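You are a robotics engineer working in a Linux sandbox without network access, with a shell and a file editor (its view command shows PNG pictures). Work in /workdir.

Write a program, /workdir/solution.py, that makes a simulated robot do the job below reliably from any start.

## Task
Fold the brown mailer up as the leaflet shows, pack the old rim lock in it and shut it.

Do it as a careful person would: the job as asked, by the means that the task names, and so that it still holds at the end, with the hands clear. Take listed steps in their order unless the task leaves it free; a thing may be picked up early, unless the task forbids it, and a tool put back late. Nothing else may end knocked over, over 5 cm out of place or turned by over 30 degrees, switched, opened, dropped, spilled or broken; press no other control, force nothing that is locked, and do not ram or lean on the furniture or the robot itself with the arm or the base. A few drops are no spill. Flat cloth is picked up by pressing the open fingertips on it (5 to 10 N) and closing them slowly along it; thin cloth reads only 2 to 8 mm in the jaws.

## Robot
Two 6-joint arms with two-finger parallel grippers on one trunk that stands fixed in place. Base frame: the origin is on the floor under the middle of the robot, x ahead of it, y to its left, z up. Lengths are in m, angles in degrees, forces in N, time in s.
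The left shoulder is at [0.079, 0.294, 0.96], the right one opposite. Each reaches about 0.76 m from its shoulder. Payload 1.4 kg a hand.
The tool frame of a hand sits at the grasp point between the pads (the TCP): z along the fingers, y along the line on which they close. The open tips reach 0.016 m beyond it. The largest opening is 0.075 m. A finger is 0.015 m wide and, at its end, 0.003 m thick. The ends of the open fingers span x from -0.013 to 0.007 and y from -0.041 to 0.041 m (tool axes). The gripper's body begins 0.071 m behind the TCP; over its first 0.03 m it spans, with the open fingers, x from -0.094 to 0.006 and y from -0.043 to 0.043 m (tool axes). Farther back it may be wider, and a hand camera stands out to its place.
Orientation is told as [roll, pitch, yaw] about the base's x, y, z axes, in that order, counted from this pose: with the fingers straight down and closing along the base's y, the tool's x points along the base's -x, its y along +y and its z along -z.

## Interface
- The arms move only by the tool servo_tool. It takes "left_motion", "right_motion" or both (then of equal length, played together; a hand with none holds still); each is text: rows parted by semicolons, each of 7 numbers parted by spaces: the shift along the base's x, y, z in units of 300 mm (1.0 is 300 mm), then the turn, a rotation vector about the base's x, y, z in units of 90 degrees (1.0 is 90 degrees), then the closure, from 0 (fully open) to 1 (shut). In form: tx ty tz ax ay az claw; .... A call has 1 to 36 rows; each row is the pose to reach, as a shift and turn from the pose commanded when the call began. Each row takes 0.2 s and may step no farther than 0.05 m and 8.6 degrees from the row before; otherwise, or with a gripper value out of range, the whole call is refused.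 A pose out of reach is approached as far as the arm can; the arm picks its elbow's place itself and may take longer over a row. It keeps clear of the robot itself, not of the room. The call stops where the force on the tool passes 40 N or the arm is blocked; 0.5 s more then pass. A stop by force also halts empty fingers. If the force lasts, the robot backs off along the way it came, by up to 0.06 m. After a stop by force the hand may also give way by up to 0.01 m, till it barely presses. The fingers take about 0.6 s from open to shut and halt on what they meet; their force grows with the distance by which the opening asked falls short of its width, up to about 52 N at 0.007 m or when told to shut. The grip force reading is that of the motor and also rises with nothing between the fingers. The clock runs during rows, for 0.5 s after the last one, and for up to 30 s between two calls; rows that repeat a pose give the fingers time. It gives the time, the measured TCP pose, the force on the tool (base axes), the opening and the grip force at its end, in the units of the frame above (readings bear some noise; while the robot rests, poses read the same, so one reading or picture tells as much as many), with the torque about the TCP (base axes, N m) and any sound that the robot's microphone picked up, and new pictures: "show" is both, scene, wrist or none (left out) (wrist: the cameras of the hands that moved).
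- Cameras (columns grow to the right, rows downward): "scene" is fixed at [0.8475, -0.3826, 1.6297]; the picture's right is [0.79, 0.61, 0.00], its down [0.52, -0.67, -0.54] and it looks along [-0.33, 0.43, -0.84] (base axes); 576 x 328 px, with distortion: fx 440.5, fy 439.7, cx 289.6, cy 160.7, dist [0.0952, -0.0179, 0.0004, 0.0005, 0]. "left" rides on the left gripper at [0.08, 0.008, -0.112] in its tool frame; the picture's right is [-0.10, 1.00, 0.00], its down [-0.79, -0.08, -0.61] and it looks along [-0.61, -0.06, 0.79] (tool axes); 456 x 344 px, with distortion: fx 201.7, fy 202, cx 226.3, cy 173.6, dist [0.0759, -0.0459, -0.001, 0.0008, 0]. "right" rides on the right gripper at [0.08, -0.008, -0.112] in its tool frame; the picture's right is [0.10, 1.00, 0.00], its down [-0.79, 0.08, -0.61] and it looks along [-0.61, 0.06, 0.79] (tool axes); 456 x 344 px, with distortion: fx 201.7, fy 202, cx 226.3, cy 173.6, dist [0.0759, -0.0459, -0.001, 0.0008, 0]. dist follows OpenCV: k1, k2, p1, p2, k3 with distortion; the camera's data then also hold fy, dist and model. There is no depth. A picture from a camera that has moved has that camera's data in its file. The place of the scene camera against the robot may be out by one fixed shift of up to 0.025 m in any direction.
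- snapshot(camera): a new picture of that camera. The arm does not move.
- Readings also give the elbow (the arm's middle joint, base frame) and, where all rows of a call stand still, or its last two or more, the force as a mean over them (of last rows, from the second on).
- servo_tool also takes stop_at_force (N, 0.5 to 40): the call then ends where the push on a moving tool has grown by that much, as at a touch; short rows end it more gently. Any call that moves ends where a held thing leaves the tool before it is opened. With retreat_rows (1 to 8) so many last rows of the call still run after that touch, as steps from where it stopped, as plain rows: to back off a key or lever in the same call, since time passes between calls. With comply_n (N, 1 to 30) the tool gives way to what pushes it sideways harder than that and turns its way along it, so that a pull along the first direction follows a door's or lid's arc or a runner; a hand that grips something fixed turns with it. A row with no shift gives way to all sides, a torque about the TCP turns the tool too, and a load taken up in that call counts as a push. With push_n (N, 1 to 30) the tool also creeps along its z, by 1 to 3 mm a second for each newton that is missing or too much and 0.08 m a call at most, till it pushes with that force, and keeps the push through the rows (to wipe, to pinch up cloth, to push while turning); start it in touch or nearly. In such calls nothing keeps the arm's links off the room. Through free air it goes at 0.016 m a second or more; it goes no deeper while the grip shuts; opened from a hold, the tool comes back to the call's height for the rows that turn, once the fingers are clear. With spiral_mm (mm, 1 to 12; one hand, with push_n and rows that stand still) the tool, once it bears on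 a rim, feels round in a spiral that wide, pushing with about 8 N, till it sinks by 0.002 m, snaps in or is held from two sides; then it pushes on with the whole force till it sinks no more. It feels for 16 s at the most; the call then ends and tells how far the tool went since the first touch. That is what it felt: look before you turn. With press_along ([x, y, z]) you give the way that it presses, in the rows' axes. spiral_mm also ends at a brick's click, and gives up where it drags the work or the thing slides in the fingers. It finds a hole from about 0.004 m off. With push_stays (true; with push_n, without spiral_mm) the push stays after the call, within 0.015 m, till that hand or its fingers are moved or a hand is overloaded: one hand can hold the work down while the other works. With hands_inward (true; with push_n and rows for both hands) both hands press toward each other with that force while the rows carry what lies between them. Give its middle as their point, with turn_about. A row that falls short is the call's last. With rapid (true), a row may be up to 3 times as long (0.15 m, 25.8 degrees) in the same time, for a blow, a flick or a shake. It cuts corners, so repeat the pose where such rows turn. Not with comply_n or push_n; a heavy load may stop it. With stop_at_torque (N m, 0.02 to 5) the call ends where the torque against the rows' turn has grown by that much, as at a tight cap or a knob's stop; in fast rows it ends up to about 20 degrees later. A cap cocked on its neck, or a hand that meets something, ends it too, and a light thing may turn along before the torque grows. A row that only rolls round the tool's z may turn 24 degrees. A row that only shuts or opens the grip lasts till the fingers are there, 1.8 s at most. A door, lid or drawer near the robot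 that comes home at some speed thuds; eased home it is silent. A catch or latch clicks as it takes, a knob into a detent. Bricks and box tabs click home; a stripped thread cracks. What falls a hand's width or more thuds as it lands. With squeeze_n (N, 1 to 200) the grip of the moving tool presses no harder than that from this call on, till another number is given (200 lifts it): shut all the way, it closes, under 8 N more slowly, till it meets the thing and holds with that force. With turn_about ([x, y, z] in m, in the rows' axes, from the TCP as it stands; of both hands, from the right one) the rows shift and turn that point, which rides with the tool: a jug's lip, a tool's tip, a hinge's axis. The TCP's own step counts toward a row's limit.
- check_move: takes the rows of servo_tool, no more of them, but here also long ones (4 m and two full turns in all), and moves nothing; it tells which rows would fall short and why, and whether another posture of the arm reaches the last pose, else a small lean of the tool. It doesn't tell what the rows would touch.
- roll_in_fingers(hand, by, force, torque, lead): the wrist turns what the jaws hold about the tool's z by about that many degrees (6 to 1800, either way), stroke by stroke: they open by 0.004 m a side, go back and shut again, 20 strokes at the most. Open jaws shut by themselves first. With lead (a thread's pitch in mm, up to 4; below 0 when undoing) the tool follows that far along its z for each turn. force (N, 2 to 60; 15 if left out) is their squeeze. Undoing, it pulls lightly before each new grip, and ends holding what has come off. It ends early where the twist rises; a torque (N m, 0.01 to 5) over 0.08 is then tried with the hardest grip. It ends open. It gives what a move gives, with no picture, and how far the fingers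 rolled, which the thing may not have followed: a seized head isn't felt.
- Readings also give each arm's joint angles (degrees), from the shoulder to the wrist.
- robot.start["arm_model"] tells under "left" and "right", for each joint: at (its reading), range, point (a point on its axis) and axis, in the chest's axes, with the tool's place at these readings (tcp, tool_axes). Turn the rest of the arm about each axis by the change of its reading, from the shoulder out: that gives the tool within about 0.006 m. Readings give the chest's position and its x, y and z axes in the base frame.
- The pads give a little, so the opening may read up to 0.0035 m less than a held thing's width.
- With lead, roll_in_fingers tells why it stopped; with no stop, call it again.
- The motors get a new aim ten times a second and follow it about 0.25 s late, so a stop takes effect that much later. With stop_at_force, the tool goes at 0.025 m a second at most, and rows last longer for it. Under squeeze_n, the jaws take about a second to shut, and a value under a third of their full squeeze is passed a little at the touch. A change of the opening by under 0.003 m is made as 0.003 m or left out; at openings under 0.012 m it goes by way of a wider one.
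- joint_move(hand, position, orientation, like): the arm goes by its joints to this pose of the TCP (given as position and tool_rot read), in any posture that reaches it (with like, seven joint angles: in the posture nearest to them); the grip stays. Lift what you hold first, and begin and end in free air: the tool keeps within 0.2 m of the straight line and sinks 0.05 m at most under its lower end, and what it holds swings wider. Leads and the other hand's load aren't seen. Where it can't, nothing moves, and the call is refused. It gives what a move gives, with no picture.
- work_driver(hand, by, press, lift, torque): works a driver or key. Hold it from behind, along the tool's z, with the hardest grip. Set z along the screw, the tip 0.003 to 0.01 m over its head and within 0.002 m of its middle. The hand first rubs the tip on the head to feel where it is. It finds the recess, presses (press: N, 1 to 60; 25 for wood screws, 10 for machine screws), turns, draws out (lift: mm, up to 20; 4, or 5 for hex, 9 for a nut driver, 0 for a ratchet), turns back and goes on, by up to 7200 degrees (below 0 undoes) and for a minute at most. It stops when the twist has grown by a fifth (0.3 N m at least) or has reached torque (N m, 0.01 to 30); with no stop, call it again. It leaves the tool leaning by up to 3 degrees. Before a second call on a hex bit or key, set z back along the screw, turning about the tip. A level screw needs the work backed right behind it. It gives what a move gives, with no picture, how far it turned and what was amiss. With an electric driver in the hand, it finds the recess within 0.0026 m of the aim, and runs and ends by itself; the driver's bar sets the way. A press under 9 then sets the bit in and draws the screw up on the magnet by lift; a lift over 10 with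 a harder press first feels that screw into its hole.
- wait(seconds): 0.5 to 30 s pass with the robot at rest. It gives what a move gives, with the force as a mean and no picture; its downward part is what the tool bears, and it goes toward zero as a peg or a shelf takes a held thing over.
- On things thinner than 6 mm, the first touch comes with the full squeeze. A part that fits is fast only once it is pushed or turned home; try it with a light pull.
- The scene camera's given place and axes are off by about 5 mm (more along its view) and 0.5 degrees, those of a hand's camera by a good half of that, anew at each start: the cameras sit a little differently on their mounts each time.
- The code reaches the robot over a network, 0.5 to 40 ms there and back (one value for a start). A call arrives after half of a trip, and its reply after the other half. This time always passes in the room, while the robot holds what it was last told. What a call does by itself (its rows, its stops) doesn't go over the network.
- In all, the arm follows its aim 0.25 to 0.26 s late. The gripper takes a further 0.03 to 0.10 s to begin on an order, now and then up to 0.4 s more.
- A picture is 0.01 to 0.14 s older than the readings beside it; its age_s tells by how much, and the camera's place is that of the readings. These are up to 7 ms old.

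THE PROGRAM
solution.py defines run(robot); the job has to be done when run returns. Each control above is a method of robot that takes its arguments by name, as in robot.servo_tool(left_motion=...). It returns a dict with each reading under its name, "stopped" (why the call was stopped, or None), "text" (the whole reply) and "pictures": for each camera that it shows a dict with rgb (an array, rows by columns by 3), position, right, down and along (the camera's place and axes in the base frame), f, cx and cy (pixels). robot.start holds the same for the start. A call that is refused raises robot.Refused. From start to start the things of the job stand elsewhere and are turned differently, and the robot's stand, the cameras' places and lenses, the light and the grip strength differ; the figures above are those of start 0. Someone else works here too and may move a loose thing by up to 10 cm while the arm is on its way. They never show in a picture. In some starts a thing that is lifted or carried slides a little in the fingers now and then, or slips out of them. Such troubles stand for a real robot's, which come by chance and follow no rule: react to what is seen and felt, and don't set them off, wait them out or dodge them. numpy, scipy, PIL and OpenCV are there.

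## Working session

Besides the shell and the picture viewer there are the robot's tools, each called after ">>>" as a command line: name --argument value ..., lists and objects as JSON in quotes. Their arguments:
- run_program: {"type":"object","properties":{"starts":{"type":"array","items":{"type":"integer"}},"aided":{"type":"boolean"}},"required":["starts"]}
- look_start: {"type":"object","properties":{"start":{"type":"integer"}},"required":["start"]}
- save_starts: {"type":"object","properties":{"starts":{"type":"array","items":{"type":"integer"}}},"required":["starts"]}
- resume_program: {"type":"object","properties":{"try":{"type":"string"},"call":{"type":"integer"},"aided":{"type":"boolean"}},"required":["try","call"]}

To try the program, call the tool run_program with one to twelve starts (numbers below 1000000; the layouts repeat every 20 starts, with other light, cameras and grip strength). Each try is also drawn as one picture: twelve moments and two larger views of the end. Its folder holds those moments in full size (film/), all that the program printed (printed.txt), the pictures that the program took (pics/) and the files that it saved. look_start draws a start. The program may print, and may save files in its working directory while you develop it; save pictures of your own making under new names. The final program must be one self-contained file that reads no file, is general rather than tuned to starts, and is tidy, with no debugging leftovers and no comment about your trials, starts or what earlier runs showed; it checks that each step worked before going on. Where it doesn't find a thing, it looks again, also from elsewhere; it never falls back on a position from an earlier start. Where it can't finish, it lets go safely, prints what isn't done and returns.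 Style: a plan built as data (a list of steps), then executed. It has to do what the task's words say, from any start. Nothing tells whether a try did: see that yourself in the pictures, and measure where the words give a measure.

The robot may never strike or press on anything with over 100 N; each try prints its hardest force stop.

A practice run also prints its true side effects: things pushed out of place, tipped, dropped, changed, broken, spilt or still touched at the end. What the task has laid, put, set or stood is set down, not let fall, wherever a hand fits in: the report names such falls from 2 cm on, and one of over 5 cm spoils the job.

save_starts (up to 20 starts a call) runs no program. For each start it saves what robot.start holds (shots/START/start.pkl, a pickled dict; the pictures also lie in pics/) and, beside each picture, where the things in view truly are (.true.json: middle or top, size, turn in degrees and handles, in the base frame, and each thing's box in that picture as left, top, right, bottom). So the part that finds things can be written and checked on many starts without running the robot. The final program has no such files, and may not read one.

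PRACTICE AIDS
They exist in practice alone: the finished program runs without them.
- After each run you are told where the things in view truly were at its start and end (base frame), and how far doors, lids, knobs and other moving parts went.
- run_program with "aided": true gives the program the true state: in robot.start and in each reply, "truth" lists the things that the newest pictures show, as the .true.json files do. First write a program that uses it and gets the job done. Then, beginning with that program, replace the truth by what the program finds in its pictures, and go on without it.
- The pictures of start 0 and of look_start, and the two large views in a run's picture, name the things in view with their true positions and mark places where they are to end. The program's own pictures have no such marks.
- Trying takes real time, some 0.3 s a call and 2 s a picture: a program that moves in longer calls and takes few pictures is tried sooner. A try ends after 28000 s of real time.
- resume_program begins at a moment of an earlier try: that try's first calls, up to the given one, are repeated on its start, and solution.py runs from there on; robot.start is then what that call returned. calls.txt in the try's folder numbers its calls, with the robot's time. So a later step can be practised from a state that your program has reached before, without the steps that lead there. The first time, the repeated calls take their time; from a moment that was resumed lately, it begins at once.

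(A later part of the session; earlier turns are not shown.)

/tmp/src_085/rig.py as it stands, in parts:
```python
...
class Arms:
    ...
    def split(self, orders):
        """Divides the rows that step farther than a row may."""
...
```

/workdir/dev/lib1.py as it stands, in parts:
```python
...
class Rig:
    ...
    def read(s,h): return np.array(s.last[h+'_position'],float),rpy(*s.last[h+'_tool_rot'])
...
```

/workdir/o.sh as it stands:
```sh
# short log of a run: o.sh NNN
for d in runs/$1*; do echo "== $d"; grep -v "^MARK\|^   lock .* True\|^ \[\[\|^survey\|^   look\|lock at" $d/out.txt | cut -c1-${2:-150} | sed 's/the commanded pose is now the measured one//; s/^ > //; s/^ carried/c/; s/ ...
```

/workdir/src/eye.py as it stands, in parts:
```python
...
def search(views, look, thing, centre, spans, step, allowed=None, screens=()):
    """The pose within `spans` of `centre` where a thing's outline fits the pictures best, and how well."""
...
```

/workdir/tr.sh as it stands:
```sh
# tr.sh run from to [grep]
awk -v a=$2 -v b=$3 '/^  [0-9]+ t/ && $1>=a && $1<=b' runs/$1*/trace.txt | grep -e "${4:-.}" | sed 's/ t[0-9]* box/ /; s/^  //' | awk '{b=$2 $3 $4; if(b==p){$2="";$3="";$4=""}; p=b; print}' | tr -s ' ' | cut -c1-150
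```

View /workdir/runs/091_start69/film.png

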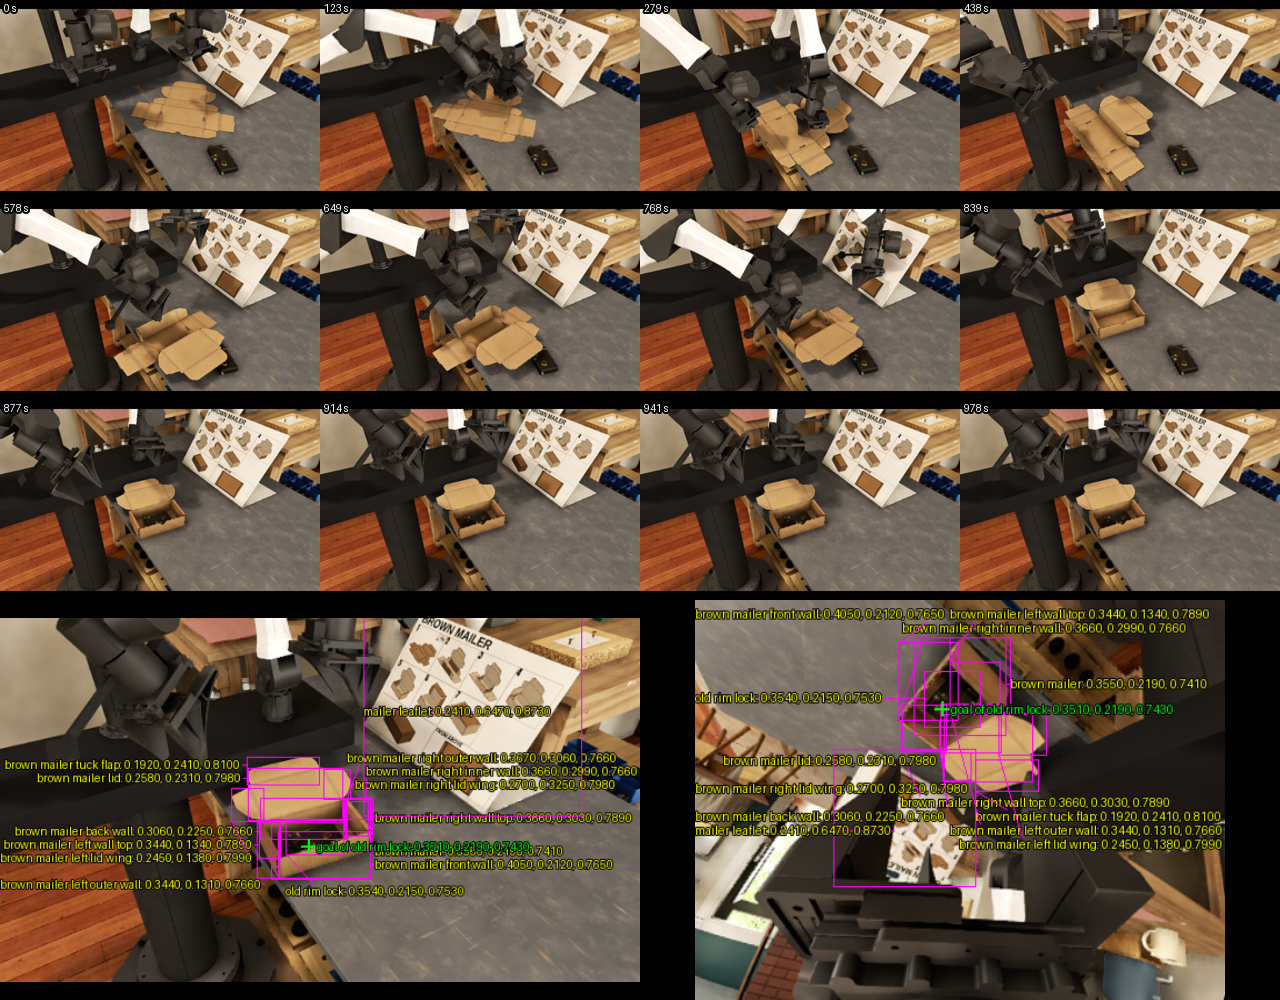

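```bash
cd /workdir; grep "look\|MARK\| >" runs/091_start71/out.txt | cut -c1-120 | sed -n 1,32p; ls runs/091_start71/looks | tr '\n' ' '; bash tr.sh 091_start69 168 202
```

```text
MARK 0 t0 stage 0
   look 8 err(-9 -7 1) cov1.00 
   look 13 err(-10 -7 1) cov1.00 
   look 18 err(-9 -2 2) cov1.00 
   look 23 err(-10 -1 2) cov1.00 
MARK 23 t56 stage 1
   look 31 err(-10 0 2) cov1.00 
   look 37 err(-11 -1 3) cov1.00 
   look 57 err(-9 2 2) cov1.00 
   look 65 err(-9 2 2) cov1.00 
   look 78 err(-7 3 2) cov1.00 
 > break the back crease: right m25 opt 23/21
   look 82 err(-7 3 2) cov1.00 
   look 88 err(-8 5 2) cov1.00 
   look 102 err(-9 3 1) cov1.00 
MARK 102 t191 stage 2
 > raise the front wall: right m25 opt 23/21
   look 107 err(-8 3 1) cov1.00 
   look 113 err(-9 5 1) cov1.00 
   look 144 err(-8 2 2) cov1.00 fr 37/65
MARK 144 t244 stage 2
   look 147 err(-8 2 2) cov1.00 fr 37/65
 > raise the front wall: right m25 opt 23/21
   look 151 err(-8 1 2) cov1.00 fr 36/65
   look 157 err(-8 5 1) cov0.98 fr 25/65
   look 185 err(-8 2 2) cov1.00 fr 37/67
MARK 185 t294 stage 2
   look 188 err(-8 2 2) cov1.00 fr 35/67
 > raise the front wall: right m25 opt 23/21
   look 192 err(-8 1 2) cov1.00 fr 36/67
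   look 198 err(-8 5 1) cov0.97 fr 25/67
   look 224 err(-8 2 2) cov1.00 fr 34/68
0003L.jpg 0008.jpg 0013.jpg 0018.jpg 0023.jpg 0023L.jpg 0026L.jpg 0031.jpg 0037.jpg 0057.jpg 0060L.jpg 0065.jpg 0078.jpg 0082.jpg 0088.jpg 0102.jpg 0107.jpg 0113.jpg 0144.jpg 0147.jpg 0151.jpg 0157.jpg 0185.jpg 0188.jpg 0192.jpg 0198.jpg 0224.jpg 0227.jpg 0231.jpg 0237.jpg 0267.jpg 0270.jpg 0274.jpg 0280.jpg 0308.jpg 168 (381 172 2) |r(-32 -107 49) e(1 0 -1) w0 
172 |r(-34 -108 -20) e(-1 -1 -2) w0
173 (381 173 2) |r(-34 -81 3) e(-1 -10 -11) w0 |l(35 21 3) e(-3 2 0) w0 fr=16 tilt=2
174 (380 174 1) |r(-33 -81 4) e(-3 -7 -9) w0 fr=19
175 (380 175 0) |r(-34 -78 8) e(-4 -3 -5) w0 fr=28 tilt=0
176 |r(-34 -74 14) e(-4 1 1) w0 fr=37
177 |r(-33 -70 18) e(-4 4 5) w0 fr=43
178 |r(-33 -65 31) e(-4 9 2) w0 |l(34 21 4) e(-4 3 1) w0 fr=49 tilt=4
179 |r(-33 -66 32) e(-3 8 2) w0
180 |r(-31 -68 32) e(-2 6 2) w0
181 |r(-31 -69 32) e(-1 5 3) w0
182 |r(-31 -69 32) e(-1 5 2) w0
183 |r(-33 -65 32) e(-3 -2 -4) w0 |l(34 21 3) e(-4 3 0) w0 fr=53 tilt=2
184 |r(-33 -65 33) e(-3 -2 -4) w0
185 |r(-33 -65 32) e(-3 -2 -4) w0
186 |r(-33 -65 33) e(-3 -2 -3) w0
187 |r(-33 -65 33) e(-3 -2 -3) w0
188 |r(-34 -58 31) e(-3 -8 -7) w0 |l(35 21 2) e(-3 3 -1) w0 fr=67 tilt=0
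189 |r(-34 -55 33) e(-3 -5 -6) w0 fr=73
190 |r(-33 -54 34) e(-3 -4 -5) w0
191 |r(-33 -52 35) e(-2 -1 -3) w0 fr=78
192 |r(-32 -50 36) e(-2 1 -2) w0 fr=82
193 |r(-32 -38 36) e(-2 0 0) w0 |l(35 21 2) e(-3 3 -1) w0 fr=100
194 |r(-32 -37 37) e(-1 0 0) w0
195 |r(-31 -103 67) e(-2 -3 -3) w0 |l(35 22 2) e(-3 3 -1) w0 fr=56
196 |r(-43 -120 175) e(0 -1 0) w75
197 |l(36 20 4) e(1 -2 2) w0
198 |l(38 18 93) e(-1 0 0) w0
199 |l(-57 101 154) e(0 -1 -1) w75
```

View /workdir/runs/091_start71/looks/0144.jpg

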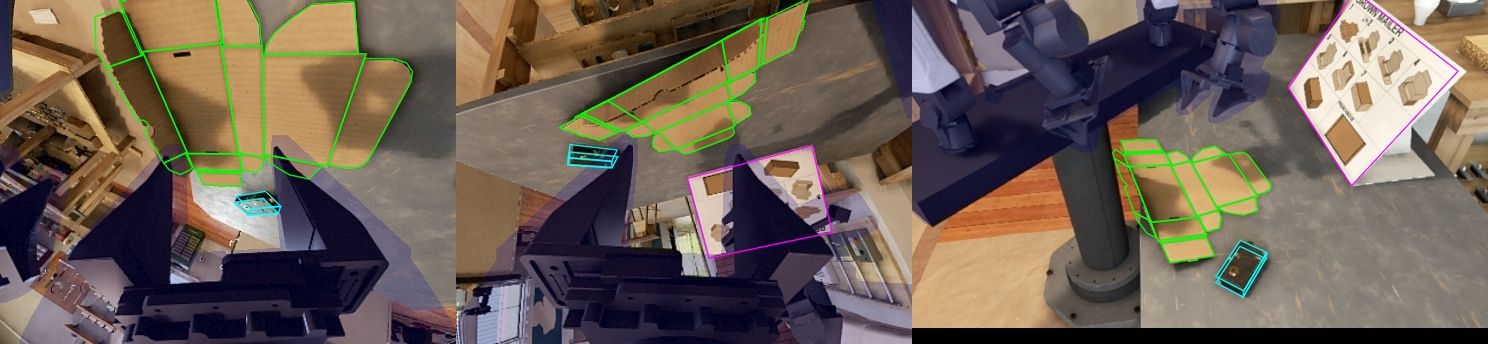

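```bash
cd /workdir; bash o.sh 091_start72 130; grep "MARK" runs/091_start72/out.txt | tr '\n' ' '; grep "look" runs/091_start72/out.txt | grep "/" | cut -c1-120 | head -40
```

```text
== runs/091_start72
c left(0 160 3)+right(120 0 3) 1 to(250 130 -25) miss(18 -5 -4); c left(0 160 3)+right(120 0 3) 2 to(258 121 -46) miss(13 -12 -4); c left(0 160 3)+right(120 0 3) 8 to(285 4 -45) miss(16 -13 -1); TROUBLE 116 the lock may be in the way; c left(0 160 3)+right(120 0 3) 7 to(367 -74 -29) miss(18 -6 0); c left(0 0 3) 2 to(377 -126 -28) miss(12 -5 0); crease: right m21 23/21; front wall: right m22 23/21; 261 stopped in row 16 (left hand): the force on the tool passed its limit at 40 N (the reading; TROUBLE 261 stopped in row 16 (left hand): the force on the tool passed its limit at 40 N (the readings are from after the stop);  ; back wall: left m21 18/2; c right(45 -54 15) 5 to(423 -102 -87) miss(18 -10 2); right front ear: right m25 0/0; left back ear: left m25 3/4; right back ear: right m25 3/17; left front ear: left m25 0/4; left front ear: left m25 0/4; left wall: left m25 0/13; left wall: left m25 0/13; left wall: left m25 0/13; 664 stopped in row 3 (left hand): the arm was blocked;  the commanded pose is now the measured ; TROUBLE 664 stopped in row 3 (left hand): the arm was blocked;  ; right wall: right m25 2/10; 703 click; left wall: left m25 0/13; 731 stopped in row 7 (left hand): the force on the tool passed its limit at 40 N (the readings; TROUBLE 731 stopped in row 7 (left hand): the force on the tool passed its limit at 40 N (the readings are from after the stop);  t; left wall: left m25 0/13; 758 stopped in row 6 (left hand): the force on the tool passed its limit at 40 N (the readings; TROUBLE 758 stopped in row 6 (left hand): the force on the tool passed its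 limit at 40 N (the readings are from after the stop);  t; left wall: left m25 0/13; 785 stopped in row 7 (left hand): the force on the tool passed its limit at 40 N (the readings; TROUBLE 785 stopped in row 7 (left hand): the force on the tool passed its limit at 40 N (the readings are from after the stop);  t; left wall: left m25 3/13; 812 stopped in row 7 (left hand): the force on the tool passed its limit at 40 N (the readings; TROUBLE 812 stopped in row 7 (left hand): the force on the tool passed its limit at 40 N (the readings are from after the stop);  t; left wall: left m25 3/13; 839 stopped in row 7 (left hand): the force on the tool passed its limit at 40 N (the readings; TROUBLE 839 stopped in row 7 (left hand): the force on the tool passed its limit at 40 N (the readings are from after the stop);  t; END t1342 real2129 ['left wall', 'pack the lock'] li-8 tu1 lfe76 lo18 lt50 li16 lw0 rw-1; 
MARK 0 t0 stage 0 MARK 23 t55 stage 1 MARK 118 t252 stage 0 MARK 144 t278 stage 1 MARK 223 t395 stage 2 MARK 271 t453 stage 2 MARK 332 t537 stage 4 MARK 377 t619 stage 4 MARK 416 t679 stage 4 MARK 463 t747 stage 4 MARK 491 t794 stage 4 MARK 521 t842 stage 5 MARK 577 t926 stage 5 MARK 636 t1017 stage 5 MARK 674 t1080 stage 5 MARK 717 t1151 stage 5 MARK 741 t1188 stage 5 MARK 768 t1226 stage 5 MARK 795 t1265 stage 5 MARK 822 t1302 stage 5    look 278 err(-8 0 1) cov1.00 fr 59/50
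   look 352 err(-6 -3 2) cov0.99 li -19/-8
   look 357 err(-8 -3 1) cov0.99 li -18/-8
   look 365 err(-8 -5 1) cov0.99 ba 90/79 li -23/-8
   look 377 err(-6 -5 1) cov0.99 ba 90/79 li -23/-8
   look 382 err(-5 2 2) cov0.99 ba 90/79 li -18/-8
   look 390 err(-4 -2 2) cov0.99 ba 90/79 li -19/-8
   look 416 err(-6 -7 1) cov0.98 ba 90/71 li -34/-8 rbe -24/-14
   look 421 err(-7 -7 1) cov0.99 ba 90/71 li -34/-8
   look 429 err(-4 -9 2) cov0.99 ba 90/73
   look 463 err(-8 -3 1) cov0.99 li -16/-8
   look 468 err(-7 -4 1) cov0.99 rbe 90/73
   look 476 err(-6 -4 2) cov0.99 ba 90/82 rbe 90/73
   look 491 err(-8 -6 1) cov0.99 ba 90/82 li -19/-8 rbe 90/73
   look 494 err(-8 -6 1) cov0.99 ba 90/82 li -19/-8 rbe 90/73
   look 499 err(-7 0 2) cov0.99 ba 90/82 rbe 90/73
   look 507 err(-6 -5 1) cov0.99 ba 90/80 li -18/-8 rbe 90/73
   look 521 err(-8 -6 1) cov0.99 ba 90/80 li -21/-8 rbe 90/73
   look 525 err(-8 -3 1) cov1.00 ba 90/80 li -20/-8 rbe 90/73
   look 533 err(-6 -5 3) cov0.99 ba 90/80 li -19/-8 rbe 90/73
   look 577 err(-8 -7 1) cov1.00 lt 9/37 li 90/70
   look 580 err(-8 -5 1) cov1.00 lt 12/37 li 90/70
   look 584 err(-8 -4 2) cov1.00 li 90/70 rbe 90/73
   look 592 err(-7 -4 1) cov0.99 lt 19/37 li 90/70 rbe 90/73
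   look 636 err(-8 -8 1) cov1.00 lt -39/22 li 79/24
   look 639 err(-9 -6 1) cov1.00 lt -36/22 li 78/24
   look 643 err(-9 -4 1) cov1.00 li 77/24 rbe 90/73
   look 651 err(-11 -5 2) cov0.99 lt -35/22 li 77/24 rbe 90/73
   look 677 err(-11 -5 2) cov0.99 lt -24/52 li 89/16 rbe 90/72
   look 681 err(-10 -5 2) cov1.00 lt -25/52 li 87/16 rbe 90/72
   look 689 err(-9 -5 3) cov1.00 lo 26/13 lt -28/51 li 84/16
   look 717 err(-10 -5 1) cov0.99 lt -25/51 li 88/16
   look 721 err(-8 -4 2) cov0.98 lt -27/51 li 85/16
   look 729 err(-8 -2 2) cov0.98 lt -21/51 li 93/16
   look 744 err(-11 -6 1) cov0.99 lt -24/51 li 87/16
   look 748 err(-9 -4 1) cov0.99 lt -26/51 li 84/16
   look 756 err(-10 -2 2) cov0.98 lt -21/51 li 90/16
   look 771 err(-10 -5 1) cov0.99 lt -23/51 li 87/16
   look 775 err(-8 -5 1) cov1.00 lt -24/51 li 84/16
   look 783 err(-10 -3 2) cov0.98 lfe 67/75 lt -20/51 li 88/16
```

```bash
cd /workdir; bash tr.sh 091_start72 271 322 | cut -c1-130; bash tr.sh 091_start72 525 666 | cut -c1-130
```

```text
271 (403 -107 -28) |r(-50 -120 279) e(0 -1 1) w75 
275 |r(21 -18 92) e(0 -1 -1) w0
279 (402 -109 -28) |r(22 -17 14) e(0 -1 -1) w0 tilt=2
280 |r(22 -18 5) e(0 -3 2) w0 tilt=0
281 |l(-44 266 111) e(0 0 1) w0
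285 |l(-42 260 14) e(1 -1 1) w0
286 |l(-41 112 153) e(-3 40 113) w0 |r(21 -18 5) e(-1 -2 2) w0 ba=64 li=4
287 |l(-40 55 47) e(-2 -18 7) w0 |r(20 -17 5) e(-2 -1 2) w0 ba=76
288 |l(-38 58 48) e(0 -15 8) w0
289 |l(-37 66 46) e(1 -6 6) w0 ba=74
290 |l(-36 70 44) e(2 -2 4) w0
291 |l(-36 70 43) e(2 -2 4) w0
292 |l(-36 72 43) e(2 0 3) w0 ba=72
293 |l(-36 72 41) e(2 0 1) w0
294 |l(-40 51 43) e(-2 -3 -2) w0 |r(20 -17 5) e(-2 -1 2) w0 ba=79
295 |l(-39 51 44) e(-1 -3 -2) w0
296 |l(-39 52 44) e(-1 -2 -2) w0
297 |l(-39 52 44) e(-1 -2 -2) w0
298 |l(-38 43 42) e(0 6 -2) w0 |r(20 -17 5) e(-2 -1 2) w0 ba=84
299 |l(-37 43 40) e(0 5 -4) w0
300 |l(-38 42 40) e(0 5 -4) w0
301 |l(-37 41 40) e(0 3 -3) w0 ba=87 li=1
302 |l(-37 40 41) e(0 3 -3) w0
303 |l(-37 39 41) e(0 2 -3) w0
304 |l(-37 38 41) e(0 1 -3) w0 ba=90
305 |l(-37 38 41) e(0 1 -3) w0
306 |l(-37 37 41) e(0 0 -3) w0 ba=92
307 |l(-38 28 38) e(-1 4 2) w0 |r(20 -17 5) e(-2 -1 2) w0 ba=107
308 |l(-37 25 38) e(0 1 1) w0 ba=112
309 |l(-37 16 29) e(0 2 2) w0 |r(20 -17 5) e(-2 -1 2) w0 ba=132
310 |l(-37 15 29) e(0 1 2) w0
311 |l(-37 14 26) e(-1 6 12) w0 |r(20 -17 5) e(-2 -1 2) w0 ba=135 li=-4
312 |l(-37 13 25) e(0 6 12) w0 lbe=-4 rbe=-4
313 |l(-37 12 24) e(0 5 11) w0 ba=138 li=-7 lbe=-6 rbe=-6
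314 |l(-37 12 24) e(0 4 10) w0 lbe=-9 rbe=-9
315 |l(-37 11 23) e(0 3 9) w0 ba=140 li=-10 lbe=-11 rbe=-11
316 |l(-37 11 22) e(-1 3 8) w0 lbe=-14 rbe=-14
317 |l(-37 10 21) e(0 2 7) w0 ba=142 li=-14 lbe=-16 rbe=-16
318 |l(-37 10 21) e(0 2 7) w0 rw=-2
319 |l(-37 9 20) e(-1 2 6) w0 lbe=-19 rbe=-19
320 |l(-37 9 20) e(-1 2 6) w0 li=-16
321 |l(-37 9 20) e(-1 2 6) w0
322 |l(-37 9 20) e(-1 1 6) w0 ba=144 lbe=-22 rbe=-22
526 (521 -109 -87) |r(38 -57 14) e(1 0 -1) w75 
527 |r(38 -58 13) e(1 -1 -2) w75
528 (523 -107 -87) |r(39 -50 16) e(-1 9 1) w2 fr=86 ba=80
529 |r(39 -51 14) e(0 8 -1) w2
530 |l(-241 -27 78) e(0 -1 -2) w0
534 (519 -111 -85) |r(39 -49 27) e(1 7 2) w2 ro=11 tilt=12
535 |l(-173 -17 9) e(0 1 2) w0
536 (518 -112 -87) |r(37 -50 15) e(3 4 0) w2 lo=13 lt=7 li=6 ro=1 tilt=0
537 (521 -114 -88) |l(-75 -9 19) e(-3 -2 -1) w52 |r(37 -51 15) e(3 5 0) w2 lfe=89 lbe=89 lo=89 lt=75 li=96
538 (518 -104 -87) |l(-85 -9 24) e(3 -5 -4) w8 lt=67 li=113
539 |l(-84 -9 25) e(3 -5 -3) w8
540 (517 -104 -86) |l(-85 -10 19) e(3 -8 -9) w9 
541 |l(-84 -10 5) e(3 -8 -5) w9
542 |l(-86 -6 19) e(2 -4 -9) w19 lt=65 li=110
543 |l(-82 -3 28) e(5 -1 0) w19 lt=61 li=105
544 |l(-82 -2 30) e(6 -1 2) w19
545 |l(-82 -2 32) e(5 -1 4) w19
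546 |l(-82 -2 32) e(5 0 4) w19
547 |l(-86 -2 31) e(2 0 3) w8 lt=63 li=116
548 |l(-86 -2 31) e(2 0 3) w8
549 |l(-84 -5 26) e(4 -3 -2) w9
550 |l(-82 -6 19) e(5 -4 9) w9 lt=67 li=113
551 |l(-86 -6 19) e(2 -4 -9) w19 lt=63
552 |l(-83 -2 31) e(5 0 3) w18 lt=59 li=108
553 |l(-83 -1 31) e(5 0 3) w18
554 |l(-83 -1 31) e(5 0 3) w18
555 |l(-83 -2 31) e(4 0 3) w18
556 (517 -104 -87) |l(-85 -3 31) e(2 0 3) w8 lt=62 li=118
557 |l(-85 -3 31) e(2 0 3) w8
558 |l(-83 -7 25) e(4 -4 -3) w9
559 |l(-82 -8 20) e(5 -4 10) w9 lt=67 li=113
560 |l(-83 -6 23) e(4 -3 -5) w18 lt=61 li=111
561 |l(-82 -4 29) e(6 0 1) w18 lt=58 li=107
562 |l(-82 -4 29) e(6 0 1) w18
563 |l(-82 -3 30) e(6 0 2) w18
564 |l(-82 -3 30) e(5 0 2) w18
565 |l(-83 -7 63) e(-1 -4 -6) w25 lfe=86 lo=66 lt=40 li=72
566 |l(-82 -4 69) e(0 -1 0) w26 lo=55
567 |l(-81 -3 66) e(2 0 0) w0 lfe=84 lo=49
568 |l(-78 -5 53) e(4 -2 2) w0 lbe=93 lt=42 li=80
569 |l(-83 -6 83) e(-1 -3 -8) w0 lt=38 li=70
570 |l(-119 -73 218) e(0 0 -1) w75
571 (519 -104 -87) |r(39 -49 17) e(-2 2 2) w2 
572 (529 -103 -84) |r(36 -59 18) e(-3 4 3) w75 fr=51 lfe=74
573 |r(41 -68 90) e(2 -1 0) w75
574 |r(178 -121 261) e(0 0 0) w75
581 |r(37 -57 90) e(0 2 0) w75
585 |r(36 -57 14) e(-1 -1 -1) w75
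586 |r(36 -58 14) e(-1 -1 -1) w75
587 (527 -102 -83) |r(35 -49 15) e(-3 7 0) w2 fr=87 lfe=83
588 |r(36 -50 14) e(-1 6 -1) w2
589 |l(-243 -19 78) e(0 0 -2) w0
593 |l(-92 -22 39) e(7 0 7) w62 |r(36 -50 14) e(-1 6 -1) w2 lfe=90 lo=90
594 |l(-94 -21 37) e(6 0 5) w62 lo=87
595 |l(-95 -21 36) e(4 1 4) w62 lo=85
596 |l(-96 -21 34) e(3 1 2) w62 lo=80
597 |l(-98 -21 32) e(1 0 0) w62 lfe=88 lo=77
598 |l(-87 -21 8) e(-20 -15 -12) w52 |r(36 -50 14) e(-1 6 -1) w2 ba=87 lfe=81 lo=40
599 (532 -100 -84) |l(-87 -22 35) e(3 -9 7) w5 ba=85 lfe=90 lo=90 lt=4 li=2
600 |l(-87 -22 36) e(3 -9 8) w5
601 |l(-87 -23 31) e(3 -11 3) w6
602 |l(-86 -25 28) e(4 -12 18) w6
603 |l(-92 -20 35) e(-2 -7 7) w18 lfe=88 lo=78 lt=17 li=18
604 |l(-90 -15 36) e(0 -3 8) w18
605 |l(-90 -15 35) e(0 -2 7) w18
606 |l(-91 -14 35) e(-1 -1 7) w18
607 |l(-91 -14 35) e(-1 -1 7) w18
608 (533 -99 -84) |l(-88 -15 38) e(1 -1 10) w2 lfe=93 lo=91 lt=2 li=1
609 |l(-86 -18 34) e(3 -4 6) w3 lfe=90
610 |l(-85 -20 29) e(4 -6 19) w3
611 |l(-94 -14 38) e(-5 0 10) w18 lfe=86 lo=72 lt=18 li=20
612 |l(-91 -13 38) e(-2 0 10) w18 lo=74
613 |l(-91 -13 38) e(-2 1 10) w18
614 |l(-91 -13 38) e(-2 1 10) w18
615 |l(-91 -13 38) e(-2 1 10) w18
616 (534 -98 -83) |l(-86 -12 39) e(2 1 11) w2 lfe=92 lo=91 lt=2 li=-1
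617 |l(-86 -16 33) e(3 -2 5) w3 lfe=90
618 |l(-85 -17 29) e(3 -3 19) w3
619 |l(-101 -12 32) e(-12 1 4) w19 lfe=85 lbe=87 lo=63 lt=26 li=18
620 |l(-93 -12 35) e(-5 1 7) w18 lbe=94 lo=71 lt=23
621 |l(-92 -12 35) e(-3 1 7) w19 lbe=96
622 |l(-91 -11 34) e(-2 2 6) w19 lfe=87 lo=74
623 |l(-91 -12 34) e(-3 2 6) w18
624 |l(-91 -13 62) e(-7 -1 -7) w25 lbe=93 lo=70 li=20
625 |l(-86 -12 69) e(-3 1 0) w25 li=23
626 (534 -99 -83) |l(-89 -12 71) e(-5 0 5) w2 lfe=89 lo=86 lt=9 li=-2
627 (533 -99 -83) |l(-132 -16 21) e(-48 -5 -30) w2 lfe=74 lo=2 lt=49 li=51
628 |l(-96 -13 75) e(-12 -2 -16) w2 lfe=87 lo=76 lt=11 li=7
629 |l(-127 -80 217) e(-1 0 -3) w75 lfe=75 lo=30 li=24
630 |r(35 -49 14) e(-2 2 1) w2
631 (538 -98 -81) |r(34 -56 13) e(-2 1 0) w75 fr=51 ba=83
632 |r(36 -69 89) e(-1 0 -1) w75
633 |r(170 -141 259) e(1 -2 -3) w75 lt=22
640 |r(35 -58 89) e(-1 1 -1) w75
644 |r(34 -58 15) e(-2 -1 0) w75
645 |r(34 -58 15) e(-1 -1 0) w75
646 (540 -95 -80) |r(34 -49 17) e(-3 11 2) w2 fr=86 lo=27
647 |r(36 -51 16) e(-2 10 1) w2
648 |l(-241 -23 79) e(0 -1 -1) w0
652 (540 -96 -80) |l(-101 -21 38) e(3 2 6) w62 |r(35 -50 16) e(-1 10 1) w2 lfe=87 lo=73 li=30
653 |l(-101 -21 37) e(4 2 5) w62
654 |l(-102 -21 37) e(3 2 5) w62
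655 |l(-102 -21 37) e(3 2 5) w62
656 |l(-102 -21 36) e(3 2 4) w62 li=33
657 (541 -96 -81) |l(-94 -18 10) e(-21 -9 -10) w51 |r(36 -51 16) e(-1 10 1) w2 lfe=74 lo=28 lt=25
658 (543 -96 -81) |l(-115 -18 21) e(-17 -6 -7) w29 fr=80 lfe=68 lo=32 lt=84 li=14
659 |l(-114 -18 22) e(-17 -6 -6) w28
660 |l(-114 -20 18) e(-17 -8 -10) w30 lt=68 li=16
661 |l(-115 -21 10) e(-18 -9 0) w32 fr=83 lo=24 lt=73
662 |l(-117 -17 19) e(-19 -5 -9) w28 lfe=64 lo=26 lt=92 li=9
663 (544 -96 -80) |l(-116 -16 21) e(-18 -4 -7) w26 fr=79 li=5
664 (549 -94 -79) |l(-118 -16 23) e(-21 -1 -5) w25 lo=30 lt=90 tilt=2
666 (552 -92 -79) |l(-119 -14 29) e(0 2 4) w21 fr=74 lo=34 lt=86 li=-0 tilt=5
```

```bash
cd /workdir; cat > rolls.py <<'E'
import re,glob,sys
for d in sorted(sum((glob.glob('runs/%s*'%a) for a in sys.argv[1:]),[])):
    try: L=open(d+'/trace.txt').read().split('\n')
    except: continue
    st={}; cur=None
    for l in L:
        m=re.match(r' > roll the (\w+) side wall over: (\w+) m\S+ opt (\S+)',l)
        if m: cur=dict(h=m[1][0],arm=m[2][0],opt=m[3],seq=[],on=False)
        if re.match(r'  \d+ t',l):
            for k,v in re.findall(r' (\w+)=(-?\d+)',l): st[k]=int(v)
            if cur:
                h=cur['h']; w=re.search(r'\|%s\((\S+) (\S+) (\S+)\) e\((\S+) (\S+) (\S+)\) w(\d+)'%cur['arm'],l)
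                if w and 45<int(w[7])<56 and not cur['on']: cur['on']=True; cur['ba']=st.get('ba'); cur['fr']=st.get('fr')
                if cur['on'] and w and len(cur['seq'])<9: cur['seq'].append('%s,%s:%s'%(w[3],w[7],st.get(h+'t')))
        if cur and 'click' in l: cur['seq'].append('CLICK'); print(d[5:],cur['h'],cur['arm'],cur['opt'],'ba',cur.get('ba'),'fr',cur.get('fr'),len(cur['seq']),' '.join(cur['seq'])); cur=None
        if cur and l.startswith('MARK'): print(d[5:],cur['h'],cur['arm'],cur['opt'],'ba',cur.get('ba'),'fr',cur.get('fr'),'NO',' '.join(cur['seq'])); cur=None
E
python rolls.py 085 086 088 090 091 | cut -c1-140
```

```text
085_start24 r r 1/10 ba 86 fr 89 6 20,52:98 25,9:69 25,9:69 24,9:69 3,10:83 CLICK
085_start24 l l 4/13 ba 88 fr 89 6 21,52:98 26,8:69 26,8:69 24,9:69 8,9:82 CLICK
085_start28 l l 4/8 ba 84 fr 89 6 20,52:93 24,8:69 24,8:69 23,9:69 6,9:82 CLICK
085_start28 r r 2/10 ba 88 fr 92 6 19,52:98 24,8:69 24,8:69 21,9:69 8,9:82 CLICK
085_start30 r r 1/10 ba 86 fr 89 6 16,52:91 24,8:68 24,8:68 22,9:68 5,9:81 CLICK
085_start30 l l 4/13 ba 88 fr 89 6 19,52:98 23,8:68 23,8:68 21,9:68 4,9:82 CLICK
085_start31 l l 2/13 ba 88 fr 88 6 17,52:98 22,8:68 22,8:68 20,9:68 6,9:82 CLICK
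085_start31 r r 1/10 ba 88 fr 90 6 16,52:87 22,8:68 22,8:68 21,9:68 11,10:82 CLICK
085_start33 l l 0/13 ba 89 fr 88 6 18,52:98 23,8:68 23,8:68 20,9:68 3,9:82 CLICK
085_start33 r r 0/10 ba 87 fr 88 6 19,52:98 24,8:69 24,8:69 22,9:69 3,10:83 CLICK
088_start26 l l 0/13 ba 85 fr 89 6 19,52:96 23,8:68 23,8:68 21,9:68 5,9:81 CLICK
088_start26 r r 4/10 ba 89 fr 89 6 16,52:93 20,8:67 20,8:67 19,9:67 7,9:81 CLICK
088_start28 r r 2/1 ba 81 fr 89 6 16,52:89 20,8:68 20,8:68 18,9:68 7,9:80 CLICK
088_start28 l l 4/8 ba 88 fr 91 6 20,52:98 24,8:67 24,8:67 23,9:67 7,9:83 CLICK
088_start30 l l 3/13 ba 91 fr 89 6 20,52:98 26,8:68 26,8:68 24,9:68 6,9:82 CLICK
088_start30 r r 1/10 ba 88 fr 89 6 17,52:97 22,8:68 22,8:68 21,9:68 5,9:80 CLICK
088_start33 l l 0/13 ba 87 fr 88 6 19,52:98 23,8:69 23,8:69 21,9:69 3,10:82 CLICK
088_start33 r r 3/10 ba 87 fr 88 6 19,52:97 28,8:69 28,8:69 25,9:69 4,10:84 CLICK
088_start34 l l 0/13 ba 87 fr 89 6 18,52:96 23,8:69 23,8:69 21,9:69 5,9:82 CLICK
088_start34 r r 4/10 ba 89 fr 91 6 15,52:92 20,8:69 20,8:69 18,9:69 4,9:82 CLICK
090_start26 l l 0/13 ba 86 fr 89 6 17,52:97 21,8:68 21,8:68 19,9:68 6,10:81 CLICK
090_start26 r r 4/10 ba 88 fr 89 6 19,52:98 24,8:69 24,8:69 22,9:69 5,10:83 CLICK
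090_start36 r r 1/10 ba 85 fr 86 6 16,52:96 23,8:68 23,8:68 23,9:68 4,9:82 CLICK
090_start36 l l 3/13 ba 88 fr 89 6 22,52:98 26,8:69 26,8:69 23,9:69 5,9:82 CLICK
090_start37 l l 1/13 ba 82 fr 90 6 16,52:89 22,8:69 22,8:69 21,9:69 5,9:82 CLICK
090_start37 r r 3/10 ba 88 fr 90 6 19,52:96 25,8:69 25,8:69 22,9:69 7,9:83 CLICK
090_start38 r r 1/10 ba 89 fr 89 6 16,52:95 21,8:69 21,8:69 20,9:69 6,9:82 CLICK
090_start38 l l 4/5 ba 89 fr 89 6 23,52:97 29,8:69 29,8:69 27,9:69 7,10:84 CLICK
090_start39 r r 1/10 ba 86 fr 88 6 19,52:98 24,8:69 24,8:69 22,9:69 5,9:82 CLICK
090_start39 l l 4/13 ba 88 fr 90 10 19,52:96 29,15:83 29,15:83 28,15:83 17,18:83 13,14:71 24,18:71 30,18:71 30,9:71 CLICK
091_start28 r r 2/10 ba 85 fr 89 6 17,52:97 22,9:69 23,9:69 20,9:69 11,9:82 CLICK
091_start28 l l 4/8 ba 88 fr 91 6 20,52:98 24,8:68 24,8:68 22,9:68 5,9:82 CLICK
091_start60 r r 0/10 ba 88 fr 89 6 22,52:98 31,8:69 31,8:69 28,9:69 9,10:84 CLICK
091_start60 l l 1/13 ba 88 fr 91 6 18,52:96 21,8:68 21,8:68 20,9:68 4,10:82 CLICK
091_start62 r r 4/10 ba 83 fr 89 6 19,52:93 25,8:69 25,8:69 23,9:69 5,9:81 CLICK
091_start62 l l 4/13 ba 88 fr 89 6 19,52:98 24,8:69 24,8:69 23,9:69 4,9:82 CLICK
091_start67 r r 1/10 ba 86 fr 90 6 15,52:89 19,8:68 19,8:68 18,9:68 6,9:81 CLICK
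091_start67 l l 4/13 ba 88 fr 90 6 18,52:98 22,8:68 22,8:68 21,9:68 5,9:82 CLICK
091_start69 r r 2/10 ba 82 fr 88 6 23,52:86 26,8:68 27,8:68 25,9:68 4,9:82 CLICK
091_start69 l l 4/13 ba 88 fr 90 6 17,52:95 22,8:69 22,8:69 21,9:69 4,9:83 CLICK
091_start72 l l 0/13 ba 80 fr 86 NO 19,52:75 24,8:67 25,8:67 19,9:67 5,9:67 19,19:65 28,19:61 30,19:61 32,19:61
091_start72 l l 0/13 ba 87 fr 87 NO 8,52:38 35,5:4 36,5:4 31,6:4 28,6:4 35,18:17 36,18:17 35,18:17 35,18:17
091_start72 l l 0/13 ba 83 fr 86 NO 10,51:25 21,29:84 22,28:84 18,30:68 10,32:73 19,28:92 21,26:92 23,25:90 29,21:86
091_start72 r r 2/10 ba 83 fr 88 10 16,52:85 18,8:68 18,8:68 16,9:68 12,9:78 23,19:78 27,19:78 27,9:76 27,9:76 CLICK
091_start72 l l 0/13 ba None fr None NO 
091_start72 l l 0/13 ba None fr None NO 
091_start72 l l 0/13 ba None fr None NO 
091_start72 l l 3/13 ba None fr None NO 
091_start73 r r 0/10 ba 85 fr 89 6 18,53:96 23,8:69 23,8:69 21,9:69 5,9:82 CLICK
091_start73 l l 1/13 ba 88 fr 89 6 17,52:97 22,8:69 22,8:69 21,9:69 4,9:83 CLICK
```

```bash
cd /workdir; cat > backs.py <<'E'
import re,glob,sys
for d in sorted(sum((glob.glob('runs/%s*'%a) for a in sys.argv[1:]),[])):
    try: L=open(d+'/trace.txt').read().split('\n')
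    except: continue
    st={}; cur=None
    for l in L:
        m=re.match(r' > raise the back wall: (\w+) m(\S+) opt (\S+)',l)
        if m: cur=dict(arm=m[1][0],opt=m[3],top=0,n=0,at='',miss='')
        if re.match(r'  \d+ t',l):
            for k,v in re.findall(r' (\w+)=(-?\d+)',l): st[k]=int(v)
            if cur:
                w=re.search(r'\|%s\((\S+) (\S+) (\S+)\) e\((\S+) (\S+) (\S+)\)'%cur['arm'],l)
                if w and st.get('ba',0)>=max(cur['top'],128) and int(w[3])<40: cur['top']=st['ba']; cur['at']=w[0]; cur['n']+=1
        if cur and 'stroke miss' in l: cur['miss']=l.split()[-1]
        if cur and l.startswith('MARK'): print(d[5:],cur['opt'],'top',cur['top'],cur['n'],cur['at'],'miss',cur['miss'],'rest',[st.get(k) for k in ('ba','lbe','rbe','li')]); cur=None
E
python backs.py 085 086 088 090 091 | cut -c1-140
```

```text
085_start24 12/2 top 159 25 |l(-29 11 19) e(0 2 6) miss 7 rest [95, -45, -45, -19]
085_start28 6/8 top 161 23 |l(32 11 16) e(0 3 4) miss 5 rest [96, -45, -45, -22]
085_start30 6/2 top 159 21 |l(19 6 15) e(-1 0 3) miss 3 rest [95, -44, -44, -23]
085_start31 20/1 top 158 25 |l(-33 23 14) e(-1 1 2) miss 2 rest [94, -43, -43, -21]
085_start33 0/6 top 160 28 |l(23 19 14) e(1 -3 2) miss 4 rest [94, -44, -44, -24]
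088_start26 18/0 top 159 15 |l(-22 12 16) e(-1 0 2) miss 2 rest [95, -44, -44, -23]
088_start28 6/2 top 0 0  miss  rest [14, None, None, None]
088_start28 6/2 top 160 24 |l(32 10 16) e(0 1 2) miss 3 rest [95, -45, -45, -23]
088_start30 20/0 top 158 17 |l(-40 14 16) e(-1 1 2) miss 2 rest [95, -44, -44, -21]
088_start33 6/6 top 160 22 |l(20 15 14) e(-1 1 0) miss 2 rest [94, -44, -44, -22]
088_start34 18/2 top 160 16 |l(-36 2 15) e(0 0 1) miss 1 rest [94, -45, -45, -26]
090_start26 18/0 top 159 16 |l(-23 12 15) e(-1 1 1) miss 2 rest [95, -44, -44, -22]
090_start36 11/9 top 160 27 |r(29 8 18) e(0 1 5) miss 5 rest [95, -44, -44, -20]
090_start37 6/4 top 160 24 |l(37 9 18) e(0 3 4) miss 5 rest [95, -45, -45, -26]
090_start38 6/2 top 159 27 |l(30 11 17) e(0 1 3) miss 4 rest [95, -45, -45, -23]
090_start39 18/2 top 158 23 |l(-40 1 16) e(0 1 2) miss 2 rest [94, -44, -44, -24]
091_start28 18/6 top 160 19 |l(-30 10 16) e(-1 1 2) miss 3 rest [95, -45, -45, -24]
091_start60 6/6 top 160 15 |l(33 7 14) e(0 1 0) miss 1 rest [95, -44, -44, -22]
091_start62 6/8 top 160 18 |l(25 17 14) e(-1 1 0) miss 2 rest [94, -43, -43, -21]
091_start67 6/2 top 160 24 |l(29 13 17) e(0 2 3) miss 4 rest [95, -44, -44, -22]
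091_start69 6/8 top 160 16 |l(38 11 16) e(-1 1 2) miss 3 rest [95, -45, -45, -20]
091_start72 18/2 top 147 16 |l(-37 8 18) e(-1 0 5) miss 5 rest [86, -14, -14, -8]
091_start73 6/6 top 159 16 |l(21 16 14) e(0 -3 0) miss 3 rest [95, -44, -44, -23]
```

```bash
cd /workdir; grep -v "look\|carried" runs/091_start73/out.txt | cut -c1-130 | sed -n '14,200p' | grep -n "lock\|MARK" | head -50;  bash tr.sh 091_start73 812 850; bash o.sh 091_start60 130
```

```text
1:   lock 213 True cov0.64 (-7 10 1)
2:   lock 232 True cov0.90 (-6 10 1)
4:MARK 300 t554 stage 2
5:   lock 306 True cov0.62 (-7 10 1)
6:   lock 335 True cov0.69 (-8 12 0)
7:TROUBLE 335 the lock may be in the way
8:MARK 340 t630 stage 0
9:   lock 343 True cov0.67 (-6 10 1)
10:   lock 350 True cov0.91 (-6 10 -1)
11:    354 lock at (535 -189 823) -55.0
12:    355 lock at (742 -350 833) -17.0
13:    357 lock at (740 -350 827) -17.0
14:    359 lock at (737 -350 750) -17.0
15:   lock 364 True cov0.82 (-8 9 1)
16:MARK 365 t658 stage 2
17:   lock 368 True cov0.66 (-8 14 1)
18:   lock 386 True cov0.64 (-8 10 0)
19:   lock 419 True cov0.66 (-8 12 0)
20:   lock 453 True cov0.64 (-8 10 0)
22:MARK 521 t952 stage 3
23:   lock 524 True cov0.64 (-8 10 0)
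25:MARK 596 t1077 stage 4
27:MARK 620 t1127 stage 4
28:   lock 623 True cov0.65 (-8 9 1)
30:MARK 668 t1224 stage 4
32:MARK 711 t1284 stage 4
34:MARK 751 t1347 stage 5
37:MARK 785 t1403 stage 5
40:MARK 818 t1457 stage 6
41:   lock 824 True cov0.64 (-8 10 0)
42: > bring the lock within reach: right m25 opt 4/None
43:   lock 828 True cov0.59 (-8 10 1)
44:    829 lock at (807 -346 750) -15.0
45:MARK 838 t1484 stage 7
46:   lock 844 True cov0.71 (-8 10 2)
47:   lock 847 True cov0.71 (-8 10 2)
49:MARK 852 t1502 stage 6
50:   lock 861 True cov0.71 (-8 10 2)
51:   lock 864 True cov0.71 (-8 10 2)
53:MARK 866 t1520 stage 6
54:   lock 875 True cov0.70 (-8 10 2)
55:   lock 878 True cov0.71 (-8 9 2)
57:MARK 880 t1538 stage 6
58:   lock 889 True cov0.70 (-8 10 2)
59:   lock 892 True cov0.70 (-8 10 2)
61:MARK 894 t1556 stage 6
62:   lock 903 True cov0.71 (-8 10 2)
63:   lock 906 True cov0.71 (-8 10 0)
65:MARK 908 t1574 stage 6
66:   lock 917 True cov0.70 (-8 10 2)
812 (440 112 -82) |r(36 -58 13) e(-2 0 2) w2 
813 |r(37 -58 13) e(-2 0 2) w75
814 |r(38 -56 89) e(0 -1 -1) w75
815 |r(107 -159 269) e(-1 0 0) w75
825 |r(488 221 138) e(0 -3 -2) w0
829 |r(486 209 -3) e(-2 -15 -23) w0
830 |r(437 188 0) e(5 -14 -20) w0
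831 |r(436 187 0) e(4 -14 -20) w0
832 |r(434 186 -1) e(2 -15 -21) w0
833 |r(432 186 0) e(0 -15 -20) w0
834 |r(430 186 0) e(-2 -15 -20) w0
835 |r(430 186 -1) e(-2 -15 -21) w0
836 |r(433 186 1) e(3 0 1) w0
837 |r(432 199 106) e(0 -2 -4) w0
838 |r(75 -185 264) e(1 -1 0) w75
848 |l(-94 -35 180) e(-1 -1 2) w75
849 |l(-94 -35 180) e(-1 -1 1) w75
850 |l(-108 -41 263) e(-1 -1 -1) w75
== runs/091_start60
c left(0 160 3)+right(120 0 3) 1 to(449 28 -38) miss(-6 7 2); 82 stopped in row 3 (left hand): the arm was blocked (arm near the robot's body);  the command; TROUBLE 82 stopped in row 3 (left hand): the arm was blocked (arm near the robot's body);  the commanded pose is now the measured o; crease: right m18 23/3; front wall: right m17 23/3; c left(25 -54 15) 10 to(452 142 18) miss(-3 -2 -1); back wall: left m25 6/6; left front ear: right m18 7/9; c left(25 -54 15) 12 to(406 212 -86) miss(-1 1 -1); right front ear: right m25 0/0; right back ear: right m25 3/0; left back ear: left m13 3/5; right wall: right m25 0/10; 401 click; left wall: left m25 1/13; 437 click; bring the lock within reach: right m25 38/None; 461 stopped in row 16 (right hand): the arm was blocked (hand on something outside);  the comma; TROUBLE 461 stopped in row 16 (right hand): the arm was blocked (hand on something outside);  the commanded pose is now the measure; bring the lock within reach: right m25 37/None; 485 stopped in row 17 (right hand): the arm was blocked (hand on something outside);  the comma; TROUBLE 485 stopped in row 17 (right hand): the arm was blocked (hand on something outside);  the commanded pose is now the measure; bring the lock within reach: right m25 38/None; 506 stopped in row 16 (right hand): the arm was blocked (hand on something outside);  the comma; TROUBLE 506 stopped in row 16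 (right hand): the arm was blocked (hand on something outside);  the commanded pose is now the measure; bring the lock within reach: right m25 28/None; bring the lock within reach: right m25 27/None; bring the lock within reach: right m25 35/None; c left(25 -54 15) 12 to(396 218 83) miss(-3 2 0); pack the lock: left m25 9/8; seat (-11 -1 12)179; left wing: right m25 0/3; seat (-10 -1 12)179; right wing: left m25 4/7; c left(25 -50 31) 6 to(397 193 159) miss(-9 -1 0); tuck flap: left m25 4/0; seat (-11 -3 12)179; shut the lid: left m25 4/None; press the lid home: left m25 0/None; END t1186 real1787 [] ; 
```

```bash
cd /workdir; awk '/stage 6/{f=1} /stage 7/{f=0} f' runs/091_start60/trace.txt | grep -v "look\|TROUBLE" | sed 's/ t[0-9]* box([^)]*)//' | cut -c1-110 | head -90
```

```text
MARK 450 t750 stage 6
   lock 456 True cov0.55 (7 7 -1)
 > bring the lock within reach: right m25 opt 38/None
  457 |r(319 238 139) e(1 0 -1) w0 
   lock 460 True cov0.63 (7 4 0)
  461 |r(319 240 27) e(-2 2 7) w0 
    461 stopped in row 16 (right hand): the arm was blocked (hand on something outside); the comma
  463 |l(-83 -39 180) e(0 0 1) w75 
  464 |l(-83 -39 180) e(0 0 1) w75 
  465 |l(-98 -45 264) e(-1 0 -1) w75 
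  467 |r(320 239 25) e(1 0 1) w0 
  468 |r(320 239 25) e(1 0 1) w0 
  469 |r(333 216 99) e(0 -2 -2) w0 
  470 |l(-129 -59 224) e(-1 1 1) w75 
  471 |r(101 -115 207) e(0 -1 -1) w75 
MARK 471 t777 stage 6
   lock 480 True cov0.53 (2 15 -6)
 > bring the lock within reach: right m25 opt 37/None
  481 |r(311 233 139) e(1 -1 -1) w0 
   lock 484 True cov0.66 (7 6 0)
  485 |r(322 242 27) e(-1 4 7) w0 
    485 stopped in row 17 (right hand): the arm was blocked (hand on something outside); the comma
  488 |r(323 240 24) e(1 0 -1) w0 
  489 |r(323 240 24) e(1 0 -1) w0 
  490 |r(334 223 104) e(1 -1 -4) w0 
  491 |l(-128 -59 222) e(1 0 -1) w75 
  492 |r(185 -71 268) e(-1 -1 -2) w75 
MARK 492 t801 stage 6
   lock 501 True cov0.55 (5 8 -2)
 > bring the lock within reach: right m25 opt 38/None
  502 |r(319 238 142) e(2 1 2) w0 
   lock 505 True cov0.61 (5 3 -1)
  506 |r(322 240 27) e(-1 3 7) w0 
    506 stopped in row 16 (right hand): the arm was blocked (hand on something outside); the comma
  509 |r(322 239 26) e(0 0 0) w0 
  510 |r(322 239 26) e(0 0 0) w0 
  511 |r(336 218 99) e(1 -1 -4) w0 
  512 |l(-128 -58 223) e(0 1 0) w75 
  513 |r(102 -115 209) e(0 -1 0) w75 
MARK 513 t825 stage 6
   lock 522 True cov0.53 (1 14 -7)
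 > bring the lock within reach: right m25 opt 28/None
  523 |r(312 233 140) e(1 -1 0) w0 
   lock 526 True cov0.68 (5 3 -1)
  527 |r(322 231 19) e(0 -4 -1) w0 
    528 lock at (629 -76 750) -82.0
  528 |r(312 175 21) e(-2 -1 1) w0 
  529 |r(312 174 19) e(-2 -2 -1) w0 
  530 |r(313 177 23) e(1 3 3) w0 
  531 |r(316 176 109) e(2 1 -1) w0 
  532 |r(101 -114 209) e(-1 0 1) w75 
MARK 532 t844 stage 6
   lock 541 True cov0.51 (-2 4 10)
 > bring the lock within reach: right m25 opt 27/None
  542 |r(318 174 139) e(3 0 -1) w0 
   lock 545 True cov0.65 (1 0 9)
  546 |r(315 181 23) e(-1 -1 3) w0 
    547 lock at (602 -21 750) -81.0
  547 |r(253 159 25) e(-8 0 5) w0 
  548 |r(252 158 25) e(-9 0 5) w0 
  549 |r(252 157 25) e(-9 -1 5) w0 
  550 |r(252 158 25) e(-9 -1 5) w0 
  551 |r(253 158 25) e(-8 -1 5) w0 
  552 |r(253 158 25) e(-8 -1 5) w0 
  553 |r(254 161 28) e(1 3 3) w0 
  554 |r(263 157 108) e(2 -1 -2) w0 
  555 |r(171 -105 264) e(1 -1 0) w75 
MARK 555 t865 stage 6
   lock 564 True cov0.57 (7 10 4)
 > bring the lock within reach: right m25 opt 35/None
  565 |r(253 162 139) e(1 0 -1) w0 
   lock 568 True cov0.79 (7 5 1)
  569 |r(259 161 23) e(2 -1 3) w0 
    570 lock at (575 35 750) -80.0
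  570 |r(194 139 26) e(-8 1 6) w0 
  571 |r(193 138 25) e(-9 -1 5) w0 
  572 |r(193 138 25) e(-9 0 5) w0 
  573 |r(194 138 25) e(-8 0 5) w0 
  574 |r(194 138 25) e(-8 0 5) w0 
  575 |r(195 137 25) e(-8 -1 5) w0 
  576 |r(195 140 28) e(0 3 3) w0 
  577 |r(204 139 107) e(1 1 -3) w0 
  578 |r(172 -102 266) e(1 2 1) w75 
```

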